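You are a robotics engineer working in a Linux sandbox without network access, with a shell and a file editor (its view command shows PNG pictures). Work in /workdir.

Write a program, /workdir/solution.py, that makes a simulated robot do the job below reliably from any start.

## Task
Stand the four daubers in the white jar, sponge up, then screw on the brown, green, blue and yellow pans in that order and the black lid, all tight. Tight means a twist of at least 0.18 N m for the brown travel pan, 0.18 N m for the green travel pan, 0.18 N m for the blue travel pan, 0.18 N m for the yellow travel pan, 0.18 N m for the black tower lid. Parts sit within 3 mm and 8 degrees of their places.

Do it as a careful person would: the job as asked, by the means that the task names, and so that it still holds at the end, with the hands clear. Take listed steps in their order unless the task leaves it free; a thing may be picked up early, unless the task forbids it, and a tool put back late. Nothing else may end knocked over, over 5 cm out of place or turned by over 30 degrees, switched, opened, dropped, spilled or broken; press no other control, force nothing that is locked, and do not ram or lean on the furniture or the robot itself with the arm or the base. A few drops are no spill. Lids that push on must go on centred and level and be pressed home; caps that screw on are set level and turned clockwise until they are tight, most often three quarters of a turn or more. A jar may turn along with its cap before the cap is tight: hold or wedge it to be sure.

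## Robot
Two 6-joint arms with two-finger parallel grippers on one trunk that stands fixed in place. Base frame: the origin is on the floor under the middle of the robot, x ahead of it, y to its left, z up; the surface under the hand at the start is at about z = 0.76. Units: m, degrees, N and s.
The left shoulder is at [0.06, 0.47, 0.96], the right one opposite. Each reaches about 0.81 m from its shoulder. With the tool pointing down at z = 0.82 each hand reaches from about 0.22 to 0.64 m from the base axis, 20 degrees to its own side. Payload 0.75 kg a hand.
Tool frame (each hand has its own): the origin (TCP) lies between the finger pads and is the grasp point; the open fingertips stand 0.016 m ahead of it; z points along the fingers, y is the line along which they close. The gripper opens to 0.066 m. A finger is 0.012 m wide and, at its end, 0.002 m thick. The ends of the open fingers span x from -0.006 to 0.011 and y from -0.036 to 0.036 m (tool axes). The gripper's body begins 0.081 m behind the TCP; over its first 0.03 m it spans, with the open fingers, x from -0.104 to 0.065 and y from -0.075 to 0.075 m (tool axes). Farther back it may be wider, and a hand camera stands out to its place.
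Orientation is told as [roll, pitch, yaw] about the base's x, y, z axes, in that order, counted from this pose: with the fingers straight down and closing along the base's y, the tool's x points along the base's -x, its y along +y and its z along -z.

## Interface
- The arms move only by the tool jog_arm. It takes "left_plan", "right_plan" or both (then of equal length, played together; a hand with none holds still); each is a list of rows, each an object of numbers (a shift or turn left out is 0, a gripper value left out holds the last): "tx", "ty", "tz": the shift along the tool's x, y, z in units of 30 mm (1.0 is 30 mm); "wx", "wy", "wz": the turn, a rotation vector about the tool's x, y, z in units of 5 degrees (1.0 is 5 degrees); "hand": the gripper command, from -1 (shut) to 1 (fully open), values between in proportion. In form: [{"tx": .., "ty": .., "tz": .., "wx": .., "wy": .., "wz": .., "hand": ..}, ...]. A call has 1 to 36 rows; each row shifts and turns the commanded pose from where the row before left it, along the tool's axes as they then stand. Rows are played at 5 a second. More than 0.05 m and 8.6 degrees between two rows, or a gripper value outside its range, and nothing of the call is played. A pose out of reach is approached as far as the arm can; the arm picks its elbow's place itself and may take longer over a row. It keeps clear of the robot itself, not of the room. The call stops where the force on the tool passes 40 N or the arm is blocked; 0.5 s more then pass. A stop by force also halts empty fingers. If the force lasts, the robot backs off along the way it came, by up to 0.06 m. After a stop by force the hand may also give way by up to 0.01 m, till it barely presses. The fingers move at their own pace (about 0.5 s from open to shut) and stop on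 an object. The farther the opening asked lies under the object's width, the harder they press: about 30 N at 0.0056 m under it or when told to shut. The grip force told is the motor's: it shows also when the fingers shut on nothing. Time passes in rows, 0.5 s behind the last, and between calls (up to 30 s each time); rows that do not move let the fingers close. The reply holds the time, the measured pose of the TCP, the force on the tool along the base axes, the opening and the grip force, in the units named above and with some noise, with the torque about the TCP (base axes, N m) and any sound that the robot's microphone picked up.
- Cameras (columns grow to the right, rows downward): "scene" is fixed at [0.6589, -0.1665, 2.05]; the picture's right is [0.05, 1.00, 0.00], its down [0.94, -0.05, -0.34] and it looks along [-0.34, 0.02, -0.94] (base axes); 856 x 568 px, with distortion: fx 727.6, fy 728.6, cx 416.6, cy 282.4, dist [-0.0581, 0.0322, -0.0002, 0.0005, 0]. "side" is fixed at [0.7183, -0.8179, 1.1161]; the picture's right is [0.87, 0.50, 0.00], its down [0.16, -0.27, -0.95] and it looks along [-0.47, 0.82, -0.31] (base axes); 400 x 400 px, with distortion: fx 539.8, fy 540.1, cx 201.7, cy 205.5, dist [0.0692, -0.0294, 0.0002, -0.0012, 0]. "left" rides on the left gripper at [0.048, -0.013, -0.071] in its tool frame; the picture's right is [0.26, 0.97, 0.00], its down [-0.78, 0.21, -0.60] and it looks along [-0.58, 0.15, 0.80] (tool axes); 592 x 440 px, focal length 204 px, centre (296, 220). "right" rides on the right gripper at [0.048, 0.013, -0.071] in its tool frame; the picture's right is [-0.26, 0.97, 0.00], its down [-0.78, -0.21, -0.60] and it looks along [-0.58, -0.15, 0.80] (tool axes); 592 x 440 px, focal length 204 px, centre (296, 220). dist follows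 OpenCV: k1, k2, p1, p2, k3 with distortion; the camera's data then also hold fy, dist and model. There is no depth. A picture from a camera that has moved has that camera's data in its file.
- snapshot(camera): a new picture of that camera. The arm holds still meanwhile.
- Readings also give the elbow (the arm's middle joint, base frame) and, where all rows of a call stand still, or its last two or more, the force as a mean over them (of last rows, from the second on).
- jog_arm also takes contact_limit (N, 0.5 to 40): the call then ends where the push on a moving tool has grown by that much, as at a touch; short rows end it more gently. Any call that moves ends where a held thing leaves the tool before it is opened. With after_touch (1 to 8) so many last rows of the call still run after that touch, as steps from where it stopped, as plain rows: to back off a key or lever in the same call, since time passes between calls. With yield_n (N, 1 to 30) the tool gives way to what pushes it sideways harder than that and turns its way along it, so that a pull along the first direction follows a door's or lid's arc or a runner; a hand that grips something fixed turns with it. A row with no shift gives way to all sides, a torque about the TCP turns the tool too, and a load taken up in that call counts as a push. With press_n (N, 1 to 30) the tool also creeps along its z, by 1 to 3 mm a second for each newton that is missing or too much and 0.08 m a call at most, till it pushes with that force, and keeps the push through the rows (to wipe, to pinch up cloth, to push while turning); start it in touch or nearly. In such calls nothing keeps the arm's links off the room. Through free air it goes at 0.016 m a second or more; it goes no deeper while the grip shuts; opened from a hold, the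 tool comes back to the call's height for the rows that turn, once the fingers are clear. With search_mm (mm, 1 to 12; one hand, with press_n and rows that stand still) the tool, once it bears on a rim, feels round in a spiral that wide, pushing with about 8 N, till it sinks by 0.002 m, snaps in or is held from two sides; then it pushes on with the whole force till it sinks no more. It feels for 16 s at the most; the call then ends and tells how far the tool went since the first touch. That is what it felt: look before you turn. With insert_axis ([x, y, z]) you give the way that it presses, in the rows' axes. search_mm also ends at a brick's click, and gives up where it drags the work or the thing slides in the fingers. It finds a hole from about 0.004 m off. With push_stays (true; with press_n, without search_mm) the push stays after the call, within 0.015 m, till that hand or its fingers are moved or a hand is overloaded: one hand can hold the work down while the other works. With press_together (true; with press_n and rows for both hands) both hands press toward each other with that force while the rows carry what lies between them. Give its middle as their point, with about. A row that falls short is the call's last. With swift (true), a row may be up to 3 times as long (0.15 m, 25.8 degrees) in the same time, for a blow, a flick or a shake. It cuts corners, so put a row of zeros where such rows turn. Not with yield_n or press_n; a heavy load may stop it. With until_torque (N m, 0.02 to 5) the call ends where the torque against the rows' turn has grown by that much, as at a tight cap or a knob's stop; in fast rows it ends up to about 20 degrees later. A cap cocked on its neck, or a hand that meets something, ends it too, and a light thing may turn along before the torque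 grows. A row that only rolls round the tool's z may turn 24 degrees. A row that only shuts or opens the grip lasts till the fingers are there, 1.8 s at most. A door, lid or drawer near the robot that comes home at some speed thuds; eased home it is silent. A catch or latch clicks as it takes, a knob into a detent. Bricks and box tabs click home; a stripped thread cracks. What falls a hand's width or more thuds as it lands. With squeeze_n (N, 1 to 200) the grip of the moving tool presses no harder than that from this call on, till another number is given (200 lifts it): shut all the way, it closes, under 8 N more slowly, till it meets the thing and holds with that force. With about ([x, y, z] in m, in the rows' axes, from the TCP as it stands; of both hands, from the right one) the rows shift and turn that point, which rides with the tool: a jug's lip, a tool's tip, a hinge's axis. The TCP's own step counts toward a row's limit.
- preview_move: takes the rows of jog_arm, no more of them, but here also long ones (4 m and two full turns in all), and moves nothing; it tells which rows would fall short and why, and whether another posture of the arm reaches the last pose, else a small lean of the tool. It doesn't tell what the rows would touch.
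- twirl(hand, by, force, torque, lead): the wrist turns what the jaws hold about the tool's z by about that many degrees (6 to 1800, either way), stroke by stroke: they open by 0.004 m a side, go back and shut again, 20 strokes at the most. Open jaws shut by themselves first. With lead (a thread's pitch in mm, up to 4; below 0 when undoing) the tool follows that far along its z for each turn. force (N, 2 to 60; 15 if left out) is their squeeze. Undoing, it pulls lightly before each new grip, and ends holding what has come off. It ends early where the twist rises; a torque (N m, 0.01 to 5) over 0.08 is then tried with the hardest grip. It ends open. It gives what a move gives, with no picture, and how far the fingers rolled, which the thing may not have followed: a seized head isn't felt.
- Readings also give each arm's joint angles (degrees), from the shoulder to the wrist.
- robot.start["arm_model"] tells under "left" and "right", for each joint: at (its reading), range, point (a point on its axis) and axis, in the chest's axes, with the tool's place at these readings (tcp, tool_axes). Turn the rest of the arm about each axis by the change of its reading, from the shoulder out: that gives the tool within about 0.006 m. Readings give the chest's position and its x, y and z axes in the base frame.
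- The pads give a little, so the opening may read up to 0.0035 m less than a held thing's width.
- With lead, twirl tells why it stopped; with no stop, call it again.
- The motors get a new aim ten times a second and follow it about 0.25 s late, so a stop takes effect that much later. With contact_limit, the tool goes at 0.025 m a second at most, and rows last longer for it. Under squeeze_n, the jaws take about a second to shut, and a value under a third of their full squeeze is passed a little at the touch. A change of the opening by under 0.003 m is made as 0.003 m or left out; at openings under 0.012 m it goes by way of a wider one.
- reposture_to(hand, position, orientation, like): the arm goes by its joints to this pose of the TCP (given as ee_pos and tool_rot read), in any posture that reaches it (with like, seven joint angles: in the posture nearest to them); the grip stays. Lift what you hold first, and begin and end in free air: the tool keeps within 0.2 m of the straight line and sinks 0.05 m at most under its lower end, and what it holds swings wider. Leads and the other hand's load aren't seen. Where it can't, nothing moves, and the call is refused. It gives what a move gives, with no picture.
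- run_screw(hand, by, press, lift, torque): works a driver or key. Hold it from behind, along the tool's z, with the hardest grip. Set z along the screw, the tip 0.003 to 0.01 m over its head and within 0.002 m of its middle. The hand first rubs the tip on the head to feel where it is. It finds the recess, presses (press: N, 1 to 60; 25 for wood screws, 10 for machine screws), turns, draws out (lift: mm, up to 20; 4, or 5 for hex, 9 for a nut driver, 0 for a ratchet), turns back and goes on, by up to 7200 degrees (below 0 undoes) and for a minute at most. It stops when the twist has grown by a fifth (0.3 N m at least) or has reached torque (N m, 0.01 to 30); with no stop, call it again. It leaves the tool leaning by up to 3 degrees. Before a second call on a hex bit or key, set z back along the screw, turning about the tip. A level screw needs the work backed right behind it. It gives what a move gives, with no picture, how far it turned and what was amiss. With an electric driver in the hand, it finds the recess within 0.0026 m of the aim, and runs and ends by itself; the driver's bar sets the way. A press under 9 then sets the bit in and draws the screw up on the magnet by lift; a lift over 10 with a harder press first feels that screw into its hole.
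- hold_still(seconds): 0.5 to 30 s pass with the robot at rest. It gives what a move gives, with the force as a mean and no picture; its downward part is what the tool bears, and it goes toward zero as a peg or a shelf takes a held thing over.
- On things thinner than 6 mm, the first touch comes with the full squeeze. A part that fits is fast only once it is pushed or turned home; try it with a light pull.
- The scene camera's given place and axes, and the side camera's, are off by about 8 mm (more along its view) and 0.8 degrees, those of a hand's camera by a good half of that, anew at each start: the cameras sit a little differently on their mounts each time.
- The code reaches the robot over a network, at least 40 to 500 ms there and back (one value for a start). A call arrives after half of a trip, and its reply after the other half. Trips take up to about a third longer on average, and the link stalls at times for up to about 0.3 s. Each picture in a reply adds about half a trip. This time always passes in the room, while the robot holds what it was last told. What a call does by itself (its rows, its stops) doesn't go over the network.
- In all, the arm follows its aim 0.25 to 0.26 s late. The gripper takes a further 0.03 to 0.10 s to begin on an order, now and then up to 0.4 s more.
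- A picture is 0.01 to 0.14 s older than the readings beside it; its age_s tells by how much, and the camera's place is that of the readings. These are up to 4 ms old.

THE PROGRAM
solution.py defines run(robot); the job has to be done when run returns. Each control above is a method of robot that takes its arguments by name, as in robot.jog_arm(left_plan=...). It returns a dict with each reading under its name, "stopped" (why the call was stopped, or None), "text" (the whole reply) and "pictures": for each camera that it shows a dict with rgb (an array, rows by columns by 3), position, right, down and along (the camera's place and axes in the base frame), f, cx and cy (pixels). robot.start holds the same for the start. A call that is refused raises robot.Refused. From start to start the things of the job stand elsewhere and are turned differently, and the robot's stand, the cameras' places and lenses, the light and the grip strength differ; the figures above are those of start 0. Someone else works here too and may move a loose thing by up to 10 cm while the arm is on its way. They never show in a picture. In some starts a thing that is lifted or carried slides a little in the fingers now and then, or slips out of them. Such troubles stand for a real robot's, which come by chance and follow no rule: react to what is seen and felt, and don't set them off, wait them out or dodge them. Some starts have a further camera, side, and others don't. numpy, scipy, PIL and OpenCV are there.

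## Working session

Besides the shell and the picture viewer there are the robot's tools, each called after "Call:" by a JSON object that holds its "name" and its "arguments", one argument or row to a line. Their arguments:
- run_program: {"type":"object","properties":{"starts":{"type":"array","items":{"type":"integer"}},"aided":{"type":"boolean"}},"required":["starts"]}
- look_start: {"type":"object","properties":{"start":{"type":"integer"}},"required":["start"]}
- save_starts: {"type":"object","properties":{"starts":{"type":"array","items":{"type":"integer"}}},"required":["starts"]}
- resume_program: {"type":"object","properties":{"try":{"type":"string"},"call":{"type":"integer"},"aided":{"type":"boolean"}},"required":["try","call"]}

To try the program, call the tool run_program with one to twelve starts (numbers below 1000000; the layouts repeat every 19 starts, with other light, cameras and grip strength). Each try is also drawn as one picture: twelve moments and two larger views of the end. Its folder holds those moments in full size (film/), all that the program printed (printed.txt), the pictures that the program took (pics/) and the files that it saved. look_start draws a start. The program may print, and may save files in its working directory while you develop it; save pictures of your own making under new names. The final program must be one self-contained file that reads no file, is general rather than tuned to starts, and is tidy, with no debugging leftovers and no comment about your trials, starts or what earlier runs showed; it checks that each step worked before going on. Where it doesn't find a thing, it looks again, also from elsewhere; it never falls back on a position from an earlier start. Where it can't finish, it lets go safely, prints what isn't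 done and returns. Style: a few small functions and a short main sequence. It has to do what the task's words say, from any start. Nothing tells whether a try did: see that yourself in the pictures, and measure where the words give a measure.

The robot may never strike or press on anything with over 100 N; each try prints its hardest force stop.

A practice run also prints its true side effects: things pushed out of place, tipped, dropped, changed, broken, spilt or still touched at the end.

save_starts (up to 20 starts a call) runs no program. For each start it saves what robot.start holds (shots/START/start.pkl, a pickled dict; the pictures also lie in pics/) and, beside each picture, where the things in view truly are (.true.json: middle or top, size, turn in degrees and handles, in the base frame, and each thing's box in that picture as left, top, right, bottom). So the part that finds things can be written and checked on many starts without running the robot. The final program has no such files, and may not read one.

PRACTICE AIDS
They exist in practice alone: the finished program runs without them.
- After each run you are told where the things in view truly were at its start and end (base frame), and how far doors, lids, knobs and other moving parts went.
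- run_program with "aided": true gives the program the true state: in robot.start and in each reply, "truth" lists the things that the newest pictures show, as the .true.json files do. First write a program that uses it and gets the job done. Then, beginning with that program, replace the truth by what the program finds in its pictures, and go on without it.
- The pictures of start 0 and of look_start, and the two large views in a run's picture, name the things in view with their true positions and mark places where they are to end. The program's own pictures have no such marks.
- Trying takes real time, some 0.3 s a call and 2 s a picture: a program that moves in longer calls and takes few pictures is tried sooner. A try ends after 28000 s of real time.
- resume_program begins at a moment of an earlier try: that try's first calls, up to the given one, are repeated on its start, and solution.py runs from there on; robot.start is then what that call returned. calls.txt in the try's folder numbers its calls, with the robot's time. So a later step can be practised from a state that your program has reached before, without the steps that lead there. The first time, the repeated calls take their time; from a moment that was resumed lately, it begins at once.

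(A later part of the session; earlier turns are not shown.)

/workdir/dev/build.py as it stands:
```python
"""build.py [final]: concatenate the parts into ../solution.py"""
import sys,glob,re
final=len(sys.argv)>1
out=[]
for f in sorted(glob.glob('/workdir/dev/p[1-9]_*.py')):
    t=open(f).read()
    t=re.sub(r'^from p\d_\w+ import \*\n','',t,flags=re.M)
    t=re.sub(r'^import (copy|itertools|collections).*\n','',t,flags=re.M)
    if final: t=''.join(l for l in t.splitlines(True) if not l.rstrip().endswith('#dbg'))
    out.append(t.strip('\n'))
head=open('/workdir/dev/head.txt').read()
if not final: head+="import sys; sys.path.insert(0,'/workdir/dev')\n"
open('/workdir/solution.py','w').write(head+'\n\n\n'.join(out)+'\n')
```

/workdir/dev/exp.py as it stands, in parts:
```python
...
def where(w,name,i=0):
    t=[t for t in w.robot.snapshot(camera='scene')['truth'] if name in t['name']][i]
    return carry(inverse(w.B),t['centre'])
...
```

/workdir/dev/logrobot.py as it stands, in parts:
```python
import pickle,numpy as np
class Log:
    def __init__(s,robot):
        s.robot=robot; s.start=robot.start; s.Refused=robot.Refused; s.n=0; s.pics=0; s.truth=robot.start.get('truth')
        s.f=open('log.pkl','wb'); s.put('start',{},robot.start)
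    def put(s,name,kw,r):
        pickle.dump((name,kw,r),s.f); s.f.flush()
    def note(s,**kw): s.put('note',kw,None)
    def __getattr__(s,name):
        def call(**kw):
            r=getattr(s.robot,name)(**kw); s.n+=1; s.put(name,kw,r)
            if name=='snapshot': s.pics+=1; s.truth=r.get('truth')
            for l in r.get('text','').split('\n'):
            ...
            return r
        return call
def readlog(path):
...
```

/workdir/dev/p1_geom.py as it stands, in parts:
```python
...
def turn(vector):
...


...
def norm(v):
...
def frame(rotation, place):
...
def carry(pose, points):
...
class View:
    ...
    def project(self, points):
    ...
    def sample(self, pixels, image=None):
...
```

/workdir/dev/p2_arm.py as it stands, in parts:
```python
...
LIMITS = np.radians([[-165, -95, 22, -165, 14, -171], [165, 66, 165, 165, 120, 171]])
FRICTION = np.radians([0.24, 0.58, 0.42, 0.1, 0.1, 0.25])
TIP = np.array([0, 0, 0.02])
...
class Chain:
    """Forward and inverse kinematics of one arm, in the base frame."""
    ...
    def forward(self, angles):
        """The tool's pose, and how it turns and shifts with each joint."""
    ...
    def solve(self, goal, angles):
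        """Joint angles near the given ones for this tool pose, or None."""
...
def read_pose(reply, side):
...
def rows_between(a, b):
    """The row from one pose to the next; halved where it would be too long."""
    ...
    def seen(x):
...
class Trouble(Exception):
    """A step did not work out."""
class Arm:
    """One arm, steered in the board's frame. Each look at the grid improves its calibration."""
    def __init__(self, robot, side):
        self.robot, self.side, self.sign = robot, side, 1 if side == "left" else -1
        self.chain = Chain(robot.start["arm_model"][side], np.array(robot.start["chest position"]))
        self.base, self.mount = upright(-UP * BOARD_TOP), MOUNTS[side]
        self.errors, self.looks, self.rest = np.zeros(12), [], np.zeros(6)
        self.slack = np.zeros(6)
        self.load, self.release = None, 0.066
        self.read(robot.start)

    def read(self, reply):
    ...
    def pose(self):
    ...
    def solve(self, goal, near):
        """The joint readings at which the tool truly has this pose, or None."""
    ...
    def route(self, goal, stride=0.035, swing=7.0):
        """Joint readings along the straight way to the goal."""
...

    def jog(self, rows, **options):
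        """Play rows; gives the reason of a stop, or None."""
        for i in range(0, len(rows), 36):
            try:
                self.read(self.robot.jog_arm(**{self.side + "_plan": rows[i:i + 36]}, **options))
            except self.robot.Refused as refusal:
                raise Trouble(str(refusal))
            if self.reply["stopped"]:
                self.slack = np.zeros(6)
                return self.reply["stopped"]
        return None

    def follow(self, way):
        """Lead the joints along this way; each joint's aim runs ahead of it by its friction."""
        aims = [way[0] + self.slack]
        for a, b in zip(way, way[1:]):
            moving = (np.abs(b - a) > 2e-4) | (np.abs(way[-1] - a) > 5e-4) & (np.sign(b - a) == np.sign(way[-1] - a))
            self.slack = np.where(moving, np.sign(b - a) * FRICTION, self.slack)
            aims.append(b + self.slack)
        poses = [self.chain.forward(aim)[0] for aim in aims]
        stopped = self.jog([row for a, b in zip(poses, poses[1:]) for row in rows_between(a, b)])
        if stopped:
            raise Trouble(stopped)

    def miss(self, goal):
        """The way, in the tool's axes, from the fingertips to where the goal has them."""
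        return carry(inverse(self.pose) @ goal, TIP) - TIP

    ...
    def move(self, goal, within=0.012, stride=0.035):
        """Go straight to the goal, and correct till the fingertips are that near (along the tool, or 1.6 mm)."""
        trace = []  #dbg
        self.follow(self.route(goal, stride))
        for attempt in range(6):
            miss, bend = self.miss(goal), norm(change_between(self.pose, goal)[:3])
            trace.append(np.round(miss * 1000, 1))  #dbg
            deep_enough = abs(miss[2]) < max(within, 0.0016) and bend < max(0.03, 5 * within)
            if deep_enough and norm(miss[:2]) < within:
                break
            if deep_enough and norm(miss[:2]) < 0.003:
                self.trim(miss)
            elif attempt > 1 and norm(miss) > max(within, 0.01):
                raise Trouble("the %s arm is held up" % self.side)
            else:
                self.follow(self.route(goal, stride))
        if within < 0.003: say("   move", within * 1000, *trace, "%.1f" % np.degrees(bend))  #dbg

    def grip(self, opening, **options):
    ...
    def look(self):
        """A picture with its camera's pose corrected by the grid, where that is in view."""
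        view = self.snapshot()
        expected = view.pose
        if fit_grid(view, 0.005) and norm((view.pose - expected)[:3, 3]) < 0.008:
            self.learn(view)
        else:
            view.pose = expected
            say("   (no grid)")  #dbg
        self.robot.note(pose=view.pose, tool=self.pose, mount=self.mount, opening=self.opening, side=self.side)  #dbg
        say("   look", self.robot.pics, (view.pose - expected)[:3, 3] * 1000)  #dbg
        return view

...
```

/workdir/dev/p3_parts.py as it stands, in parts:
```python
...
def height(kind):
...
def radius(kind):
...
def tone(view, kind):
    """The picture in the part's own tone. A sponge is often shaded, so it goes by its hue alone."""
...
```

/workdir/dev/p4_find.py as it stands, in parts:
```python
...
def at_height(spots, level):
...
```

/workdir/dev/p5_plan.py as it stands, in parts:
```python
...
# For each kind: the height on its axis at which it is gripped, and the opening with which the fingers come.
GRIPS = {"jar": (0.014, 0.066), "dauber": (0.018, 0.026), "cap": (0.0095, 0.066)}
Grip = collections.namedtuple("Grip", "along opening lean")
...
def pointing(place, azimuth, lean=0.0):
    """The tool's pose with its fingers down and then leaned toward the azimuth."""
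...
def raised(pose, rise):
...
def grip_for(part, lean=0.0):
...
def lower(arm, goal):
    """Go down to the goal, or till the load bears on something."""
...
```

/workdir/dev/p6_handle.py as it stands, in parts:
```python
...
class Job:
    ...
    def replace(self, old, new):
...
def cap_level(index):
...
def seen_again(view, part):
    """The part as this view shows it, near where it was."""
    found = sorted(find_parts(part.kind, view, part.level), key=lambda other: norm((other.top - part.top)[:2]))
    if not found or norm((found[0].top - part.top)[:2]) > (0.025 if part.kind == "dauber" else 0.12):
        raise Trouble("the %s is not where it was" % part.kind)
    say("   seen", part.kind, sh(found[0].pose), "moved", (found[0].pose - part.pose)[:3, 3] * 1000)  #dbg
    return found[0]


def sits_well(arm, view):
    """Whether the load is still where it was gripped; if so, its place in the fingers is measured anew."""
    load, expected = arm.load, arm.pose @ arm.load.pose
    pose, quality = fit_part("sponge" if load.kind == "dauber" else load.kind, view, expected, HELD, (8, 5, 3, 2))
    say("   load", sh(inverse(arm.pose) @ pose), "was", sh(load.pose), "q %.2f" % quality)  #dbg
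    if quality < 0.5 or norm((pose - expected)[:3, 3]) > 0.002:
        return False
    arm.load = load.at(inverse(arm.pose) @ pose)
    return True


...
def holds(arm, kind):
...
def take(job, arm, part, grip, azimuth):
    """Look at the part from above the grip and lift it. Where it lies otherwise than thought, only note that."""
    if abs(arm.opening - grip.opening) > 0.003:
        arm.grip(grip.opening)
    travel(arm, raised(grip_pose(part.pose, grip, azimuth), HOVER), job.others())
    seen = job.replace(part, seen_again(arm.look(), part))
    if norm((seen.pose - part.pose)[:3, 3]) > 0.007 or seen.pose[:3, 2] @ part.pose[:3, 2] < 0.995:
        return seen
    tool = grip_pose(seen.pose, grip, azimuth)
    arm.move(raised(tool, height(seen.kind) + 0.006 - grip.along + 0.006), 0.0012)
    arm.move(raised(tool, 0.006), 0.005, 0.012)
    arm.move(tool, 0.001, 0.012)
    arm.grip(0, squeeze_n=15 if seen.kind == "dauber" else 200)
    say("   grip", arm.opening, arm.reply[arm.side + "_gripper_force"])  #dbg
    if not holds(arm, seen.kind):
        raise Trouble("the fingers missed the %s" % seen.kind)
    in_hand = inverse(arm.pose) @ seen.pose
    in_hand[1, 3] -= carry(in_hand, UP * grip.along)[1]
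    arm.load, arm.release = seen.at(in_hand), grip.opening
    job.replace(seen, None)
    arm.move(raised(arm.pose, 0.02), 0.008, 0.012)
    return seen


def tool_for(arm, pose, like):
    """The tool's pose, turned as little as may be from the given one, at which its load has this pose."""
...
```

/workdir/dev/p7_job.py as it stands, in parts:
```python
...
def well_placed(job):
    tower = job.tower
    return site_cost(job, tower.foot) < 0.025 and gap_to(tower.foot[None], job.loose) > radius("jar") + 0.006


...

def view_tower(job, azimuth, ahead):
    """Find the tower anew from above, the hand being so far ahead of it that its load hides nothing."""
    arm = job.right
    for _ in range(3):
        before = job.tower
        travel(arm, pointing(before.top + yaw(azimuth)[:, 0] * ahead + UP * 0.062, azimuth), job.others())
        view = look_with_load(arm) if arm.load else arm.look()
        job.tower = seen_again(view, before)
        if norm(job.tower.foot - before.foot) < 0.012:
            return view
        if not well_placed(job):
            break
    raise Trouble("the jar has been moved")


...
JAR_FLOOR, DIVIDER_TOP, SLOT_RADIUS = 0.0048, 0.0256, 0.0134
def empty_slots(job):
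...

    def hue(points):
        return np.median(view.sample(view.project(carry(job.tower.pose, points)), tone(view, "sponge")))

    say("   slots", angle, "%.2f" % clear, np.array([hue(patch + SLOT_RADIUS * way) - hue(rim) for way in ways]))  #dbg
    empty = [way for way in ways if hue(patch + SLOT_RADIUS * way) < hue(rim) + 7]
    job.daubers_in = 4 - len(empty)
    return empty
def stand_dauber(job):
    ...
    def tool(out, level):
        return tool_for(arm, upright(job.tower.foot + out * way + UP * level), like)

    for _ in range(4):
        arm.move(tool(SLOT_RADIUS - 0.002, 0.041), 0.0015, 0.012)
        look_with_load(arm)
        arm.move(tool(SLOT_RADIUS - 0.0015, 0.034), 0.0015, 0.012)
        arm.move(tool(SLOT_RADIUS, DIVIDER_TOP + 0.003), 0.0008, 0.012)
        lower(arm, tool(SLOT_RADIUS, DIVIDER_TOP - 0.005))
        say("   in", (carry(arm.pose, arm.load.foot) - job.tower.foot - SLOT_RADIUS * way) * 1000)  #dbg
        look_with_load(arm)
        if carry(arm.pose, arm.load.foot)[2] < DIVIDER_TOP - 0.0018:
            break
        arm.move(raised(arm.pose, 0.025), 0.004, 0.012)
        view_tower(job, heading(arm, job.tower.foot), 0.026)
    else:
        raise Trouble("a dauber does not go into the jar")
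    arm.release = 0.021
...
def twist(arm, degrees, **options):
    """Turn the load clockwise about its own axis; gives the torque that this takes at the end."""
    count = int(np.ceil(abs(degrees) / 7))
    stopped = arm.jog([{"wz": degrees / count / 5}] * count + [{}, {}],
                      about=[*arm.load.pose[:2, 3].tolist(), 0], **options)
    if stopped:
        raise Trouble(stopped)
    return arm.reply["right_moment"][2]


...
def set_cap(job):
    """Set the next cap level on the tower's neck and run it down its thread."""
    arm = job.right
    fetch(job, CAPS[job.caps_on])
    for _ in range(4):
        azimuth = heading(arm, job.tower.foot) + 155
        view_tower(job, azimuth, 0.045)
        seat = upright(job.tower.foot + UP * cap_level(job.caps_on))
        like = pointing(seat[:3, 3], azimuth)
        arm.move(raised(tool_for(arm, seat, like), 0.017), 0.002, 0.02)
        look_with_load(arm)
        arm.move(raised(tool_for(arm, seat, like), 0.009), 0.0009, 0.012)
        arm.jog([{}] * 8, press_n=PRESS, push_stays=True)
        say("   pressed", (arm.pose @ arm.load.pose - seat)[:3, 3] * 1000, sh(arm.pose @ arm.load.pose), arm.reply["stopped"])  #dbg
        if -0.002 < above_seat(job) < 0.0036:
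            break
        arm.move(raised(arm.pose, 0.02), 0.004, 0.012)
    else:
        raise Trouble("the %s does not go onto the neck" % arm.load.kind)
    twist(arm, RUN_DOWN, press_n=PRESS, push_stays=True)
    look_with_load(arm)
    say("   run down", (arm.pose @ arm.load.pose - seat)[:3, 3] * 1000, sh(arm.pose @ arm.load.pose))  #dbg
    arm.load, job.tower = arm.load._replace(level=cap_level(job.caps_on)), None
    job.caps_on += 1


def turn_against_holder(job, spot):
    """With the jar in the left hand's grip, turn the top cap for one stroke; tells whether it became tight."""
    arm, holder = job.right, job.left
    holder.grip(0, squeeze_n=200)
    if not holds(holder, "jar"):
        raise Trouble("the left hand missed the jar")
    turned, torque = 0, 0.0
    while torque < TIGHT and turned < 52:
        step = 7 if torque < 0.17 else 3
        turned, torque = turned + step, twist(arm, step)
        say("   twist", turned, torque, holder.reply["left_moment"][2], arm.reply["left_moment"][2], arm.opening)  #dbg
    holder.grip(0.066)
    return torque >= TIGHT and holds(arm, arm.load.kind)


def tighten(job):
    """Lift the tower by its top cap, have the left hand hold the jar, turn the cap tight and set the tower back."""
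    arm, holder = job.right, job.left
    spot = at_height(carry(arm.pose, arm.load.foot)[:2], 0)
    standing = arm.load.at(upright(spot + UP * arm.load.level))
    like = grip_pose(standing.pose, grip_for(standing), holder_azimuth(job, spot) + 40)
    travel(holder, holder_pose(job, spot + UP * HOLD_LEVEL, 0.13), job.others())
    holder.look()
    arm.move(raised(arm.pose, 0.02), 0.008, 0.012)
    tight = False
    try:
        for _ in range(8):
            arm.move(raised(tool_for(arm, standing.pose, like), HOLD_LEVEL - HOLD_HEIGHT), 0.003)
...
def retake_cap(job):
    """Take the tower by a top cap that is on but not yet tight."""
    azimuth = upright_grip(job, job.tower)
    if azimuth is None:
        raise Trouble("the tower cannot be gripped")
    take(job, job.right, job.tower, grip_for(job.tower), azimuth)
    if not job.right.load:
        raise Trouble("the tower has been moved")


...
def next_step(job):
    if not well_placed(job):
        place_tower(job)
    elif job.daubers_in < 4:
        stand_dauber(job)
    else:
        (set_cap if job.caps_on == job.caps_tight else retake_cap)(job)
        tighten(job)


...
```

Call:
{"name": "run_program", "arguments": {
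  "starts": [1,0],
  "aided": true
}}

```text
start 1: the program ran to its end; ended at 261 s after 98 calls; force stops 0; side effects: none; picture: runs/026_start1/film.png
truly, at the start (base frame, m): white dauber jar middle [0.393, -0.112, 0.783], turned 97.0 degrees; dauber middle [0.454, -0.057, 0.78], turned 176.0 degrees; dauber middle [0.425, -0.22, 0.78], turned 116.0 degrees; dauber middle [0.329, 0.005, 0.78], turned -98.0 degrees; dauber middle [0.524, -0.056, 0.774], turned -7.0 degrees; brown travel pan middle [0.302, -0.242, 0.775], turned -2.0 degrees; green travel pan middle [0.355, 0.13, 0.775], turned -60.0 degrees; blue travel pan middle [0.485, -0.145, 0.775], turned 173.0 degrees; yellow travel pan middle [0.469, 0.013, 0.775], turned 14.0 degrees; black tower lid middle [0.421, -0.302, 0.773], turned 116.0 degrees; grey project board middle [0.386, -0.09, 0.763], turned -91.0 degrees
truly, at the end (base frame, m): white dauber jar middle [0.393, -0.112, 0.783], turned 97.0 degrees; dauber middle [0.454, -0.057, 0.78], turned 176.0 degrees; dauber middle [0.425, -0.22, 0.78], turned 116.0 degrees; dauber middle [0.329, 0.005, 0.78], turned -98.0 degrees; dauber middle [0.524, -0.056, 0.774], turned -7.0 degrees; brown travel pan middle [0.302, -0.242, 0.775], turned -2.0 degrees; green travel pan middle [0.355, 0.13, 0.775], turned -60.0 degrees; blue travel pan middle [0.485, -0.145, 0.775], turned 173.0 degrees; yellow travel pan middle [0.469, 0.013, 0.775], turned 14.0 degrees; black tower lid middle [0.421, -0.302, 0.773], turned 116.0 degrees; grey project board middle [0.386, -0.09, 0.763], turned -91.0 degrees; fine red paintbrush middle [0.624, -0.041, 0.768], turned -33.0 degrees; landscape card middle [0.748, -0.088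, 0.767], turned -136.0 degrees; glass craft mat middle [0.74, -0.033, 0.762], turned -90.0 degrees; red rubber stamp strip middle [0.727, -0.294, 0.762], turned -99.0 degrees; cloud stencil pack middle [0.722, -0.274, 0.764], turned -81.0 degrees
at 0.454 -0.057
3 z [-2.  -3.5  2.8 -0.9  1.1 -3.   2.   0.3 -1.5  0.3  3.3 -0.4] rms lat 0.97 z 2.09
6 z [-0.7 -2.2 -1.8  2.8  0.9 -2.2 -1.6  3.6 -0.6 -2.2  7.2 -3.3] rms lat 1.53 z 2.96
10 z [-1.8 -2.2  5.2 -0.  -0.7 -2.1  1.5 -0.1 -0.  -3.   1.7 -2. ] rms lat 2.04 z 2.20
16 z [ 0.3  0.6 -0.4  1.6 -2.3  6.5 -3.3 -1.2  1.7 -3.7 -0.6  3.1] rms lat 1.17 z 2.73
at 0.36 -0.12
3 z [ 1.8 -0.  -0.8  0.3  0.3 -2.8  1.3 -0.  -0.5  2.  -2.3  0. ] rms lat 0.96 z 1.39
6 z [ 2.7 -1.5 -1.   0.7  1.6 -0.9 -1.2  1.3  0.  -1.4 -0.5  1.2] rms lat 0.85 z 1.33
10 z [-0.1  0.6 -0.3 -1.9  1.3 -0.2 -0.5  1.2 -0.5 -0.6 -0.4 -0.1] rms lat 0.66 z 0.83
16 z [ 2.6 -0.8 -0.8  1.5  0.3 -0.9 -1.1  0.9 -0.4  0.7 -0.8 -1.6] rms lat 0.93 z 1.19

start 0: the program ran to its end; ended at 277 s after 98 calls; force stops 0; side effects: none; picture: runs/026_start0/film.png
truly, at the start (base frame, m): white dauber jar middle [0.312, -0.082, 0.783], turned -116.0 degrees; dauber middle [0.27, -0.209, 0.78], turned -97.0 degrees; dauber middle [0.473, 0.045, 0.774], turned -143.0 degrees; dauber middle [0.367, -0.216, 0.78], turned -169.0 degrees; dauber middle [0.307, 0.074, 0.78], turned -167.0 degrees; brown travel pan middle [0.419, -0.317, 0.775], turned -124.0 degrees; green travel pan middle [0.435, -0.154, 0.775], turned -65.0 degrees; blue travel pan middle [0.267, -0.309, 0.775], turned -112.0 degrees; yellow travel pan middle [0.273, 0.015, 0.775], turned 79.0 degrees; black tower lid middle [0.337, -0.422, 0.773], turned -137.0 degrees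; grey project board middle [0.353, -0.159, 0.763], turned -89.0 degrees; fine red paintbrush middle [0.574, -0.141, 0.768], turned -33.0 degrees
truly, at the end (base frame, m): white dauber jar middle [0.312, -0.082, 0.783], turned -116.0 degrees; dauber middle [0.27, -0.209, 0.78], turned -97.0 degrees; dauber middle [0.473, 0.045, 0.774], turned -143.0 degrees; dauber middle [0.367, -0.216, 0.78], turned -169.0 degrees; dauber middle [0.307, 0.074, 0.78], turned -167.0 degrees; brown travel pan middle [0.419, -0.317, 0.775], turned -124.0 degrees; green travel pan middle [0.435, -0.154, 0.775], turned -65.0 degrees; blue travel pan middle [0.267, -0.309, 0.775], turned -112.0 degrees; yellow travel pan middle [0.273, 0.015, 0.775], turned 79.0 degrees; black tower lid middle [0.337, -0.422, 0.773], turned -137.0 degrees; grey project board middle [0.353, -0.159, 0.763], turned -89.0 degrees; fine red paintbrush middle [0.574, -0.141, 0.768], turned -33.0 degrees; glass craft mat middle [0.69, -0.133, 0.762], turned -90.0 degrees; landscape card middle [0.698, -0.188, 0.767], turned -136.0 degrees; cloud stencil pack middle [0.672, -0.374, 0.764], turned -81.0 degrees; red rubber stamp strip middle [0.677, -0.394, 0.762], turned -99.0 degrees
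at 0.454 -0.057
3 z [-4.6 -0.9  0.5  6.6 -3.4  0.9 -1.6 -1.2  1.9 -3.7  0.7  0.5] rms lat 0.97 z 2.89
6 z [-0.8  3.7 -4.2  3.  -0.8  1.5  1.1  0.7 -2.4  1.6  0.1 -4.3] rms lat 1.32 z 2.46
10 z [ 0.6 -1.   6.2  0.3 -4.3  4.   0.9 -4.8  2.8 -7.5  8.1 -0.6] rms lat 1.78 z 4.36
16 z [-2.7 -0.1 -0.2 -1.7  1.   1.8  1.1 -1.3 -2.   0.9 -0.6  3.8] rms lat 1.17 z 1.76
at 0.36 -0.12
3 z [-0.3  2.4 -0.4  0.8 -0.6 -2.1  0.7  0.9  1.9 -0.4 -4.   0.2] rms lat 1.38 z 1.65
6 z [ 2.9 -0.8  0.9  0.   0.5 -3.1  0.1  3.1 -3.7  2.7 -1.5 -2.7] rms lat 1.05 z 2.23
10 z [ 3.7 -2.   1.3 -0.2  1.7 -1.5  0.  -1.3  0.1 -0.6  0.2  0.1] rms lat 1.68 z 1.49
16 z [ 2.9  0.2 -0.6 -0.4 -0.1 -1.7 -0.2  2.2 -0.4 -1.3 -0.1 -1. ] rms lat 1.15 z 1.28
```

```bash
cd /workdir/dev; cat > t34.py <<'E'
from p6_handle import *; from logrobot import readlog
np.set_printoptions(precision=2)
D=[]
for run in ('026_start0','026_start1'):
  L=readlog('/workdir/runs/'+run); s=L[0][2]; side='right'
  ch=Chain(s['arm_model'][side],np.array(s['chest position'])); C=read_pose(s,side); q=ch.solve(C,np.radians(s[side+'_joint angles'])[JOINTS]); prev=q.copy(); seq=[]
  for name,kw,r in L[1:]:
    if name!='jog_arm': continue
    q0=q
    for row in kw[side+'_plan']:
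        g=lambda k:row.get(k,0)
        C=C@frame(turn(np.radians(5)*np.array([g('wx'),g('wy'),g('wz')])),.03*np.array([g('tx'),g('ty'),g('tz')])); q=ch.solve(C,q)
    m=ch.solve(read_pose(r,side),q); 
    if np.abs(q-q0).max()>.15: seq=[]; D.append(seq)
    seq.append((q-q0,q-m,ch.forward(m)[1],m-prev)); prev=m
for seq in D:
    dq=np.array([x[0] for x in seq]); lag=np.degrees([x[1] for x in seq])
    print(len(seq),'+',np.array([lag[dq[:,j]>2e-3,j].mean() for j in range(6)]),'sd',np.array([lag[dq[:,j]>2e-3,j].std() for j in range(6)]))
    print(len(seq),'-',np.array([lag[dq[:,j]<-2e-3,j].mean() for j in range(6)]),'sd',np.array([lag[dq[:,j]<-2e-3,j].std() for j in range(6)]))
for F in (FRICTION,np.radians([.2,.55,.3,.05,.0,.15]),np.radians([.2,.65,.4,.05,.05,.15])):
 for g in (1,.7,.5,.35,.2):
  out=[]
  for seq in D:
    E=[]; b=None; sl=np.zeros(6)
    for k,(dq,lag,J,_) in enumerate(seq):
        sl=np.where(np.abs(dq)>2e-3,np.sign(dq)*F,sl)
        if b is None: b=lag-sl; continue
        e=lag-sl-b; b=b+max(g,1/(k+1))*e; E.append(J[3:]@e*1e3)
    E=np.array(E); out.append([np.sqrt((E[:,:2]**2).sum(1).mean()),np.sqrt((E[:,2]**2).mean())])
  print(g,np.array(out).ravel())
E
python t34.py
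```

```text
49 + [ 0.24 -0.31  1.19  0.07 -0.6   0.3 ] sd [0.05 0.27 0.45 0.12 0.37 0.15]
49 - [-0.25 -1.74  0.66 -0.16 -0.56 -0.26] sd [0.05 0.29 0.49 0.1  0.3  0.14]
49 + [0.29 0.21 0.69 0.2  0.14 0.13] sd [0.08 0.12 0.21 0.19 0.25 0.17]
49 - [-0.18 -1.1  -0.26 -0.06 -0.16 -0.29] sd [0.1  0.14 0.24 0.15 0.2  0.23]
49 + [ 0.24 -0.4   1.28 -0.07 -0.52  0.32] sd [0.08 0.23 0.43 0.11 0.35 0.18]
49 - [-0.25 -1.76  0.58 -0.29 -0.7  -0.25] sd [0.07 0.19 0.49 0.11 0.31 0.15]
49 + [ 0.26  0.5   0.04 -0.    0.37  0.39] sd [0.09 0.08 0.21 0.1  0.25 0.17]
49 - [-0.23 -0.8  -0.87 -0.23  0.08 -0.16] sd [0.1  0.15 0.23 0.11 0.23 0.13]
1 [1.26 3.02 1.27 1.71 1.4  2.53 0.82 1.19]
0.7 [1.13 2.72 1.19 1.57 1.24 2.29 0.75 1.09]
0.5 [1.07 2.58 1.15 1.52 1.17 2.18 0.73 1.04]
0.35 [1.03 2.49 1.12 1.48 1.12 2.11 0.74 1.  ]
0.2 [1.   2.42 1.09 1.44 1.1  2.05 0.76 0.98]
1 [1.2  2.68 1.27 2.41 1.32 2.43 0.92 2.  ]
0.7 [1.08 2.43 1.25 2.24 1.19 2.2  0.85 1.81]
0.5 [1.03 2.32 1.23 2.15 1.12 2.09 0.83 1.71]
0.35 [1.   2.25 1.21 2.1  1.09 2.03 0.83 1.65]
0.2 [0.98 2.18 1.18 2.03 1.06 1.98 0.86 1.61]
1 [1.31 2.94 1.2  1.5  1.5  2.89 0.87 0.99]
0.7 [1.18 2.6  1.15 1.37 1.34 2.55 0.81 0.9 ]
0.5 [1.12 2.45 1.12 1.31 1.26 2.38 0.79 0.85]
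0.35 [1.09 2.37 1.09 1.28 1.22 2.28 0.8  0.82]
0.2 [1.06 2.31 1.06 1.25 1.18 2.2  0.81 0.8 ]
```

```bash
cd /workdir/dev; python - <<'E'
s=open('p2_arm.py').read()
s=s.replace("FRICTION = np.radians([0.24, 0.58, 0.42, 0.1, 0.1, 0.25])","FRICTION = np.radians([0.23, 0.65, 0.42, 0.09, 0.07, 0.2])")
s=s.replace("        self.slack = np.zeros(6)\n        self.load","        self.slack, self.landings = np.zeros(6), 0\n        self.load")
a=s.index('    def jog('); b=s.index('    def miss(')
s=s[:a]+'''    def jog(self, rows, **options):
        for i in range(0, len(rows), 36):
            try:
                self.read(self.robot.jog_arm(**{self.side + "_plan": rows[i:i + 36]}, **options))
            except self.robot.Refused as refusal:
                raise Trouble(str(refusal))
            if self.reply["stopped"] or "press_n" in options:
                self.slack, self.landings = np.zeros(6), 0
            if self.reply["stopped"]:
                raise Trouble(self.reply["stopped"])

    def follow(self, way):
        """Lead the joints along this way. Each aim runs ahead by the joint's friction, and is eased at the end.

        Where the arm lands is partly chance, so the sag is taken as a running mean of the last landings.
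        """
        aims, lead = [way[0] + self.slack], self.slack
        for a, b in zip(way, way[1:]):
            moving = (np.abs(b - a) > 2e-4) | (np.abs(way[-1] - a) > 5e-4) & (np.sign(b - a) == np.sign(way[-1] - a))
            lead = np.where(moving, np.sign(b - a) * FRICTION, lead)
            aims.append(b + lead)
        poses = [self.chain.forward(aim)[0] for aim in aims + [aims[-1], aims[-1], way[-1]]]
        self.jog([row for a, b in zip(poses, poses[1:]) for row in rows_between(a, b)])
        self.landings = 1 if np.abs(way[-1] - way[0])[:5].max() > 0.2 else min(self.landings + 1, 2.5)
        self.slack = (way[-1] - self.angles) * (1 - 1 / self.landings)

'''+s[b:]
open('p2_arm.py','w').write(s)
s=open('p7_job.py').read()
s=s.replace('''    stopped = arm.jog([{"wz": degrees / count / 5}] * count + [{}, {}],
                      about=[*arm.load.pose[:2, 3].tolist(), 0], **options)
    if stopped:
        raise Trouble(stopped)
''','''    arm.jog([{"wz": degrees / count / 5}] * count + [{}, {}], about=[*arm.load.pose[:2, 3].tolist(), 0], **options)
''')
open('p7_job.py','w').write(s)
E
cat > ../solution.py <<'E'
import sys,pickle; sys.path.insert(0,'/workdir/dev')
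from p6_handle import *
import p2_arm
from logrobot import Log
def run(robot):
    a=Arm(Log(robot),'right')
    for x,y,az in ((.454,-.057,45),(.36,-.12,50),(.3,-.25,90)):
        a.move(pointing([x,y,.15],az)); print('at',x,y)
        for n in (0,1):
            out=[]; cr=[]
            for dz in (-8,-8,-4,-4,-8,4,4,-4,3,-3,10,18):
                g=pointing([x,y,a.pose[2,3]+dz/1000],az); a.follow(a.route(g)); out.append(a.miss(g)*1000)
                if n: p=a.pose; a.jog([{}]*5); cr.append(norm(a.miss(p))*1000)
            out=np.array(out); print(n,'z',out[:,2],'rms lat %.2f z %.2f'%(np.sqrt((out[:,:2]**2).sum(1).mean()),np.sqrt((out[:,2]**2).mean())),np.array(cr))
        for z,w in ((.12,.0008),(.11,.0008),(.103,.0008)): a.move(pointing([x+.002,y+.002,z],az),w,.012)
E
```

```text
(no output)
```

Call:
{"name": "run_program", "arguments": {
  "starts": [1],
  "aided": true
}}

```text
start 1: the program ran to its end; ended at 279 s after 136 calls; force stops 0; side effects: none; picture: runs/027_start1/film.png
truly, at the start (base frame, m): white dauber jar middle [0.393, -0.112, 0.783], turned 97.0 degrees; dauber middle [0.454, -0.057, 0.78], turned 176.0 degrees; dauber middle [0.425, -0.22, 0.78], turned 116.0 degrees; dauber middle [0.329, 0.005, 0.78], turned -98.0 degrees; dauber middle [0.524, -0.056, 0.774], turned -7.0 degrees; brown travel pan middle [0.302, -0.242, 0.775], turned -2.0 degrees; green travel pan middle [0.355, 0.13, 0.775], turned -60.0 degrees; blue travel pan middle [0.485, -0.145, 0.775], turned 173.0 degrees; yellow travel pan middle [0.469, 0.013, 0.775], turned 14.0 degrees; black tower lid middle [0.421, -0.302, 0.773], turned 116.0 degrees; grey project board middle [0.386, -0.09, 0.763], turned -91.0 degrees
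truly, at the end (base frame, m): white dauber jar middle [0.393, -0.112, 0.783], turned 97.0 degrees; dauber middle [0.454, -0.057, 0.78], turned 176.0 degrees; dauber middle [0.425, -0.22, 0.78], turned 116.0 degrees; dauber middle [0.329, 0.005, 0.78], turned -98.0 degrees; dauber middle [0.524, -0.056, 0.774], turned -7.0 degrees; brown travel pan middle [0.302, -0.242, 0.775], turned -2.0 degrees; green travel pan middle [0.355, 0.13, 0.775], turned -60.0 degrees; blue travel pan middle [0.485, -0.145, 0.775], turned 173.0 degrees; yellow travel pan middle [0.469, 0.013, 0.775], turned 14.0 degrees; black tower lid middle [0.421, -0.302, 0.773], turned 116.0 degrees; grey project board middle [0.386, -0.09, 0.763], turned -91.0 degrees; fine red paintbrush middle [0.624, -0.041, 0.768], turned -33.0 degrees; navy card middle [0.64, -0.47, 0.76], turned -4.0 degrees; red rubber stamp strip middle [0.727, -0.294, 0.762], turned -99.0 degrees; cloud stencil pack middle [0.722, -0.274, 0.764], turned -81.0 degrees
at 0.454 -0.057
0 z [-5.6 -4.9  1.9 -0.9  2.6  2.1  1.5 -0.   2.2  1.2  0.1 -1.4] rms lat 1.04 z 2.60 []
1 z [-1.7 -1.1  1.3 -0.2  0.2 -0.2 -0.1 -4.3 -0.6  3.8 -6.5 -3.4] rms lat 1.16 z 2.79 [1.3 0.3 1.2 0.1 0.3 0.8 1.1 0.9 0.5 0.6 2.5 0.3]
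   move 0.8 [ 1.  -0.2  0.7] [ 0.6 -0.2  0.7] 0.4
   move 0.8 [-1.6  0.4  2.4] [1.8 0.1 0.7] [ 0.1  0.  -0.3] 0.2
   move 0.8 [ 0.7 -0.3 -1.9] [-1.   0.2 -3.1] [ 0.6 -0.3  1.7] [-2.1  0.1 -0.9] [ 1.1 -0.2 -1.7] [0.9 0.5 0.9] 0.2
at 0.36 -0.12
0 z [ 0.6  0.1  1.1  0.3 -0.  -0.2 -1.8  0.9  1.5 -0.8 -1.1 -0.1] rms lat 1.35 z 0.90 []
1 z [ 0.7  1.3  0.3 -1.3  0.7 -2.  -0.4  1.   0.6  0.  -1.4 -1.6] rms lat 0.81 z 1.10 [0.1 0.8 0.2 0.7 0.1 0.  0.3 0.5 0.7 0.5 0.2 0.2]
   move 0.8 [-1.5 -0.7 -0.1] [-1.2 -0.2  0.2] [0.5 0.4 0.4] 0.3
   move 0.8 [ 2.3 -0.2 -0.2] [ 0.9 -0.2 -0.7] [-0.6  0.9 -0.8] [-0.5 -0.2 -0.4] 0.5
   move 0.8 [-0.9 -0.2  0.2] [-0.4 -0.1  0.4] 0.2
at 0.3 -0.25
0 z [-0.8 -0.5 -1.2 -0.4 -0.8  1.8  0.7 -1.1  0.7 -0.6  1.1  0.8] rms lat 1.00 z 0.95 []
1 z [-1.9 -0.  -0.3 -0.9 -1.2  1.7  1.3 -0.8  1.1 -2.5  0.6  0.1] rms lat 1.33 z 1.26 [0.2 0.  0.1 0.1 0.1 0.1 0.2 0.5 0.3 0.2 0.1 0.1]
   move 0.8 [-1.   0.3 -1.7] [-0.1 -0.2  0.6] 0.1
   move 0.8 [-0.3  0.1 -0.6] 0.2
   move 0.8 [-0.  -0.2 -0.4] 0.5
```

```bash
cd /workdir/dev; sed -i 's/^from show.*//; s/from p6_handle import \*; from logrobot/from p7_job import *; from logrobot/' show.py; python show.py 025_start1 10:.05:.08 13:.05:.08 12:.04:.02 22 23 29
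```

```text
(no output)
```

View /tmp/a.png

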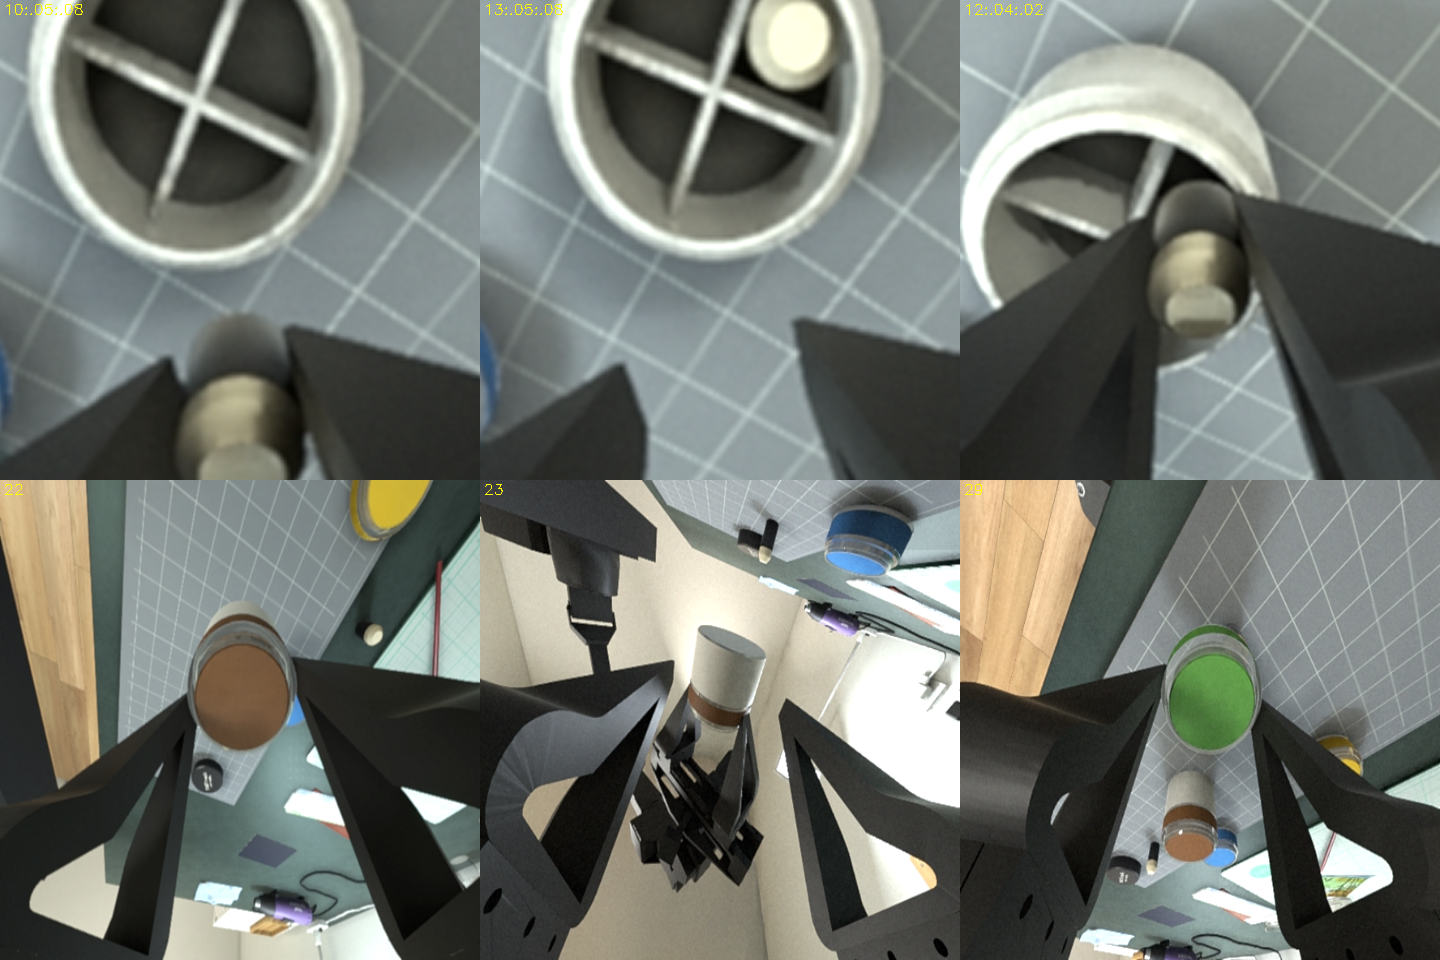

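```bash
cd /workdir/dev; python - <<'E'
s=open('p7_job.py').read()
s=s.replace("def view_tower(job, azimuth, ahead):\n    \"\"\"Find the tower anew from above, the hand being so far ahead of it that its load hides nothing.\"\"\"","def view_tower(job, azimuth):\n    \"\"\"Find the tower anew, with the right hand's camera straight above it.\"\"\"")
s=s.replace("[:, 0] * ahead +","[:, 0] * 0.045 +").replace(", 0.026)",")").replace("view_tower(job, azimuth, 0.045)","view_tower(job, azimuth)")
s=s.replace('''    def hue(points):
        return np.median(view.sample(view.project(carry(job.tower.pose, points)), tone(view, "sponge")))

    say("   slots", angle, "%.2f" % clear, np.array([hue(patch + SLOT_RADIUS * way) - hue(rim) for way in ways]))  #dbg
    empty = [way for way in ways if hue(patch + SLOT_RADIUS * way) < hue(rim) + 7]
''','''    def brightness(points):
        return np.median(view.sample(view.project(carry(job.tower.pose, points)))[:, 1])

    say("   slots", angle, "%.2f" % clear, [int(100 * brightness(patch + SLOT_RADIUS * way) / brightness(rim)) for way in ways])  #dbg
    empty = [way for way in ways if brightness(patch + SLOT_RADIUS * way) < 0.45 * brightness(rim)]
''')
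s=s.replace('radius("jar") + 0.006','radius("jar") + 0.008')
s=s.replace('''        lower(arm, tool(SLOT_RADIUS, DIVIDER_TOP - 0.005))
''','''        lower(arm, tool(SLOT_RADIUS, height("jar") + 0.001 - (arm.load.pose[2, 3] - 0.016)))
''')
s=s.replace('''        arm.jog([{}] * 8, press_n''','''        lower(arm, raised(tool_for(arm, seat, like), 0.002))
        say("   lowered", (arm.pose @ arm.load.pose - seat)[:3, 3] * 1000)  #dbg
        arm.jog([{}] * 8, press_n''')
s=s.replace('''    arm.load, job.tower = arm.load._replace(level=cap_level(job.caps_on)), None
    job.caps_on += 1
''','''    arm.load, job.tower = arm.load._replace(level=cap_level(job.caps_on)), None
    job.caps_on += 1
    return at_height(seat[:2, 3], 0)
''')
s=s.replace('''def tighten(job):''','''def tighten(job, spot):''').replace('''    spot = at_height(carry(arm.pose, arm.load.foot)[:2], 0)
''','')
s=s.replace('''        (set_cap if job.caps_on == job.caps_tight else retake_cap)(job)
        tighten(job)''','''        tighten(job, set_cap(job) if job.caps_on == job.caps_tight else retake_cap(job))''')
s=s.replace('''    take(job, job.right, job.tower, grip_for(job.tower), azimuth)
    if not job.right.load:
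        raise Trouble("the tower has been moved")
''','''    tower = take(job, job.right, job.tower, grip_for(job.tower), azimuth)
    if not job.right.load:
        raise Trouble("the tower has been moved")
    return tower.foot
''')
s=s.replace("step = 7 if torque < 0.17 else 3","step = 7 if torque < 0.17 else 3 if torque < 0.3 else 1.5")
s=s.replace('''        say("   twist", turned, torque, holder.reply["left_moment"][2], arm.reply["left_moment"][2], arm.opening)  #dbg
''','''        print(" %g:%.2f/%.2f" % (turned, torque, arm.reply["left_moment"][2]), end="")  #dbg
    say("")  #dbg
''')
s=s.replace("def turn_against_holder(job, spot)","def turn_against_holder(job)").replace("turn_against_holder(job, spot)","turn_against_holder(job)")
open('p7_job.py','w').write(s)
s=open('p5_plan.py').read()
s=s.replace('"dauber": (0.018, 0.026)','"dauber": (0.0185, 0.026)')
open('p5_plan.py','w').write(s)
s=open('p6_handle.py').read()
s=s.replace('''    if not holds(arm, seen.kind):
        raise Trouble("the fingers missed the %s" % seen.kind)
''','''    if not holds(arm, seen.kind) or abs(arm.miss(tool)[2]) > 0.0028:
        arm.grip(grip.opening, squeeze_n=200)
        raise Trouble("the fingers did not get the %s right" % seen.kind)
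''')
s=s.replace('''say("   grip", arm.opening, arm.reply[arm.side + "_gripper_force"])''','''say("   grip", arm.opening, arm.reply[arm.side + "_gripper_force"], arm.miss(tool) * 1000)''')
open('p6_handle.py','w').write(s)
s=open('p2_arm.py').read()
s=s.replace('''        say("   look", self.robot.pics, (view.pose - expected)[:3, 3] * 1000)  #dbg''','''        if norm((view.pose - expected)[:3, 3]) > 0.0015: say("   look", self.robot.pics, (view.pose - expected)[:3, 3] * 1000)  #dbg''')
s=s.replace('''        if within < 0.003: say("   move"''','''        if within < 0.003 and len(trace) > 3: say("   move"''')
s=s.replace("for attempt in range(6):\n            miss, bend","for attempt in range(8):\n            miss, bend")
open('p2_arm.py','w').write(s)
E
sed -i 's/say("   load", sh/say("   load", arm.robot.pics, sh/; s/say("   seen", part.kind/say("   seen", part.kind/' p6_handle.py; python build.py
```

```text
(no output)
```

Call:
{"name": "run_program", "arguments": {
  "starts": [1],
  "aided": true
}}

```text
start 1: the program ran to its end; ended at 1201 s after 547 calls; force stops 0; side effects: none; picture: runs/028_start1/film.png
truly, at the start (base frame, m): white dauber jar middle [0.393, -0.112, 0.783], turned 97.0 degrees; dauber middle [0.454, -0.057, 0.78], turned 176.0 degrees; dauber middle [0.425, -0.22, 0.78], turned 116.0 degrees; dauber middle [0.329, 0.005, 0.78], turned -98.0 degrees; dauber middle [0.524, -0.056, 0.774], turned -7.0 degrees; brown travel pan middle [0.302, -0.242, 0.775], turned -2.0 degrees; green travel pan middle [0.355, 0.13, 0.775], turned -60.0 degrees; blue travel pan middle [0.485, -0.145, 0.775], turned 173.0 degrees; yellow travel pan middle [0.469, 0.013, 0.775], turned 14.0 degrees; black tower lid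 middle [0.421, -0.302, 0.773], turned 116.0 degrees; grey project board middle [0.386, -0.09, 0.763], turned -91.0 degrees
truly, at the end (base frame, m): white dauber jar middle [0.378, -0.029, 0.783], turned 69.0 degrees; dauber middle [0.39, -0.022, 0.784], turned 176.0 degrees; dauber middle [0.384, -0.042, 0.784], turned 116.0 degrees; dauber middle [0.373, -0.016, 0.784], turned 164.0 degrees; dauber middle [0.366, -0.037, 0.784], turned -50.0 degrees; brown travel pan middle [0.378, -0.029, 0.805], turned -134.0 degrees; green travel pan middle [0.378, -0.029, 0.819], turned -57.0 degrees; blue travel pan middle [0.378, -0.029, 0.833], turned 56.0 degrees; yellow travel pan middle [0.469, 0.013, 0.775], turned 14.0 degrees; black tower lid middle [0.421, -0.301, 0.773], turned 116.0 degrees; grey project board middle [0.386, -0.09, 0.763], turned -91.0 degrees; fine red paintbrush middle [0.624, -0.041, 0.768], turned -33.0 degrees; glass craft mat middle [0.74, -0.033, 0.762], turned -90.0 degrees; empty cellophane sleeve middle [0.692, 0.299, 0.76], its own corners [[0.619, 0.324, 0.76], [0.639, 0.242, 0.761], [0.765, 0.274, 0.762], [0.745, 0.356, 0.762]], 100% lying open; cloud stencil pack middle [0.722, -0.274, 0.764], turned -81.0 degrees; red rubber stamp strip middle [0.727, -0.294, 0.762], turned -99.0 degrees
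.3] tilt [-0.  0.] moved [0.4 1.  0. ]
   tower [-10.   59.8  44.3] tilt [ 0.1 -1.8] level 42.3 q 1.00
survey gre[-10  60] blu[100 -54] yel[ 82 104] lid[  38 -211] {}
== step 4 2 2 call 406 pic 66
   seen blue [100.2 -54.4   0. ] tilt [-0.  -0.1] moved [ 0.3 -0.2  0. ]
   grip 0.0534 30.6 [-0.  -0.5 -1.1]
   load 68 [ 3.4  0.4 20.5] tilt [-0.  -0.4] was [ 3.  -0.  20.4] tilt [-0.   0.1] q 0.85
   seen green [-9.6 59.5 42.3] tilt [ 0. -0.] moved [ 0.8 -0.2  0. ]
   load 69 [ 3.2  0.4 20.7] tilt [ 0.2 -0.5] was [ 3.4  0.4 20.5] tilt [-0.  -0.4] q 0.84
   lowered [0.7 1.1 3.1]
   pressed [3.5 4.3 3. ] [-6.1 63.8 58.8] tilt [-1.  -1.3] None
   load 70 [ 3.3  0.  20.1] tilt [0.9 0.2] was [ 3.2  0.4 20.7] tilt [ 0.2 -0.5] q 0.79
   run down [4.6 3.5 0.9] [-4.9 63.  56.7] tilt [-1.1 -0.8]
   look 71 [-2.  -0.3  0.6]
   load 72 [ 3.4 -0.1 19.9] tilt [0.9 0.5] was [ 3.3  0.  20.1] tilt [0.9 0.2] q 0.80
   look 73 [ 3.2  0.7 -0.6]
 7:0.25/-0.21 10:0.24/-0.20 13:0.30/-0.21 14.5:0.36/-0.27 16:0.36/-0.28 17.5:0.37/-0.33 19:0.35/-0.35 20.5:0.41/-0.29 22:0.34/-0.32 23.5:0.45/-0.34
   load 74 [ 3.2  0.  20. ] tilt [1.8 1. ] was [ 3.4 -0.1 19.9] tilt [0.9 0.5] q 0.79
Trouble: the blue is not where it was
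   at call 467 pic 75
survey blu[-11  60] yel[ 82 104] lid[  38 -211] {}
== step 4 3 2 call 472 pic 76
   seen blue [-10.   59.7  55.8] tilt [-0. -0.] moved [ 1.  -0.1  0. ]
   grip 0.0534 29.6 [1.  0.4 0.7]
   look 78 [-3.2 -0.5  0.5]
   load 79 [ 3.8  0.1 21.3] tilt [-0.3 -0.3] was [ 4.   0.  22.2] tilt [-0.1 -0.1] q 0.83
   look 80 [ 3.8  0.1 -0.6]
 7:0.53/-0.52
   load 81 [ 3.3  0.1 21.6] tilt [0.4 0.2] was [ 3.8  0.1 21.3] tilt [-0.3 -0.3] q 0.77
Trouble: the blue is not where it was
   at call 504 pic 82
survey blu[-9 61] yel[ 82 104] lid[  38 -211] {}
== step 4 3 2 call 509 pic 83
   seen blue [-8.5 60.6 55.8] tilt [-0. -0.] moved [ 0.9 -0.2  0. ]
   move 1.2 [-1.   1.  -2.6] [-0.7 -2.   0.4] [1.9 0.6 0.5] [0.8 0.1 0. ] 0.6
   move 1.0 [-1.1 -1.4  0.5] [ 0.2 -0.4  1.8] [ 1.8  0.5 -0.1] [-1.6 -0.1 -0.7] [-1.1  0.  -0.5] [-0.7 -0.2 -0.3] 0.2
   grip 0.0532 29.9 [ 0.6  0.7 -0.1]
   look 85 [-4.  -0.1  0.8]
   load 86 [ 2.4  0.1 20.5] tilt [-0.4 -0.4] was [ 3.6  0.  21.4] tilt [-0.1 -0.2] q 0.83
   look 87 [-3.6 -0.7  0.3]
 7:0.55/-0.42
   load 88 [ 1.3  0.1 20.6] tilt [ 0.9 -0. ] was [ 2.4  0.1 20.5] tilt [-0.4 -0.4] q 0.79
Trouble: a pose is out of the right arm's reach
   at call 547 pic 88
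Not done: 0 daubers are not in the jar; not on and tight: blue, yellow, lid.
```

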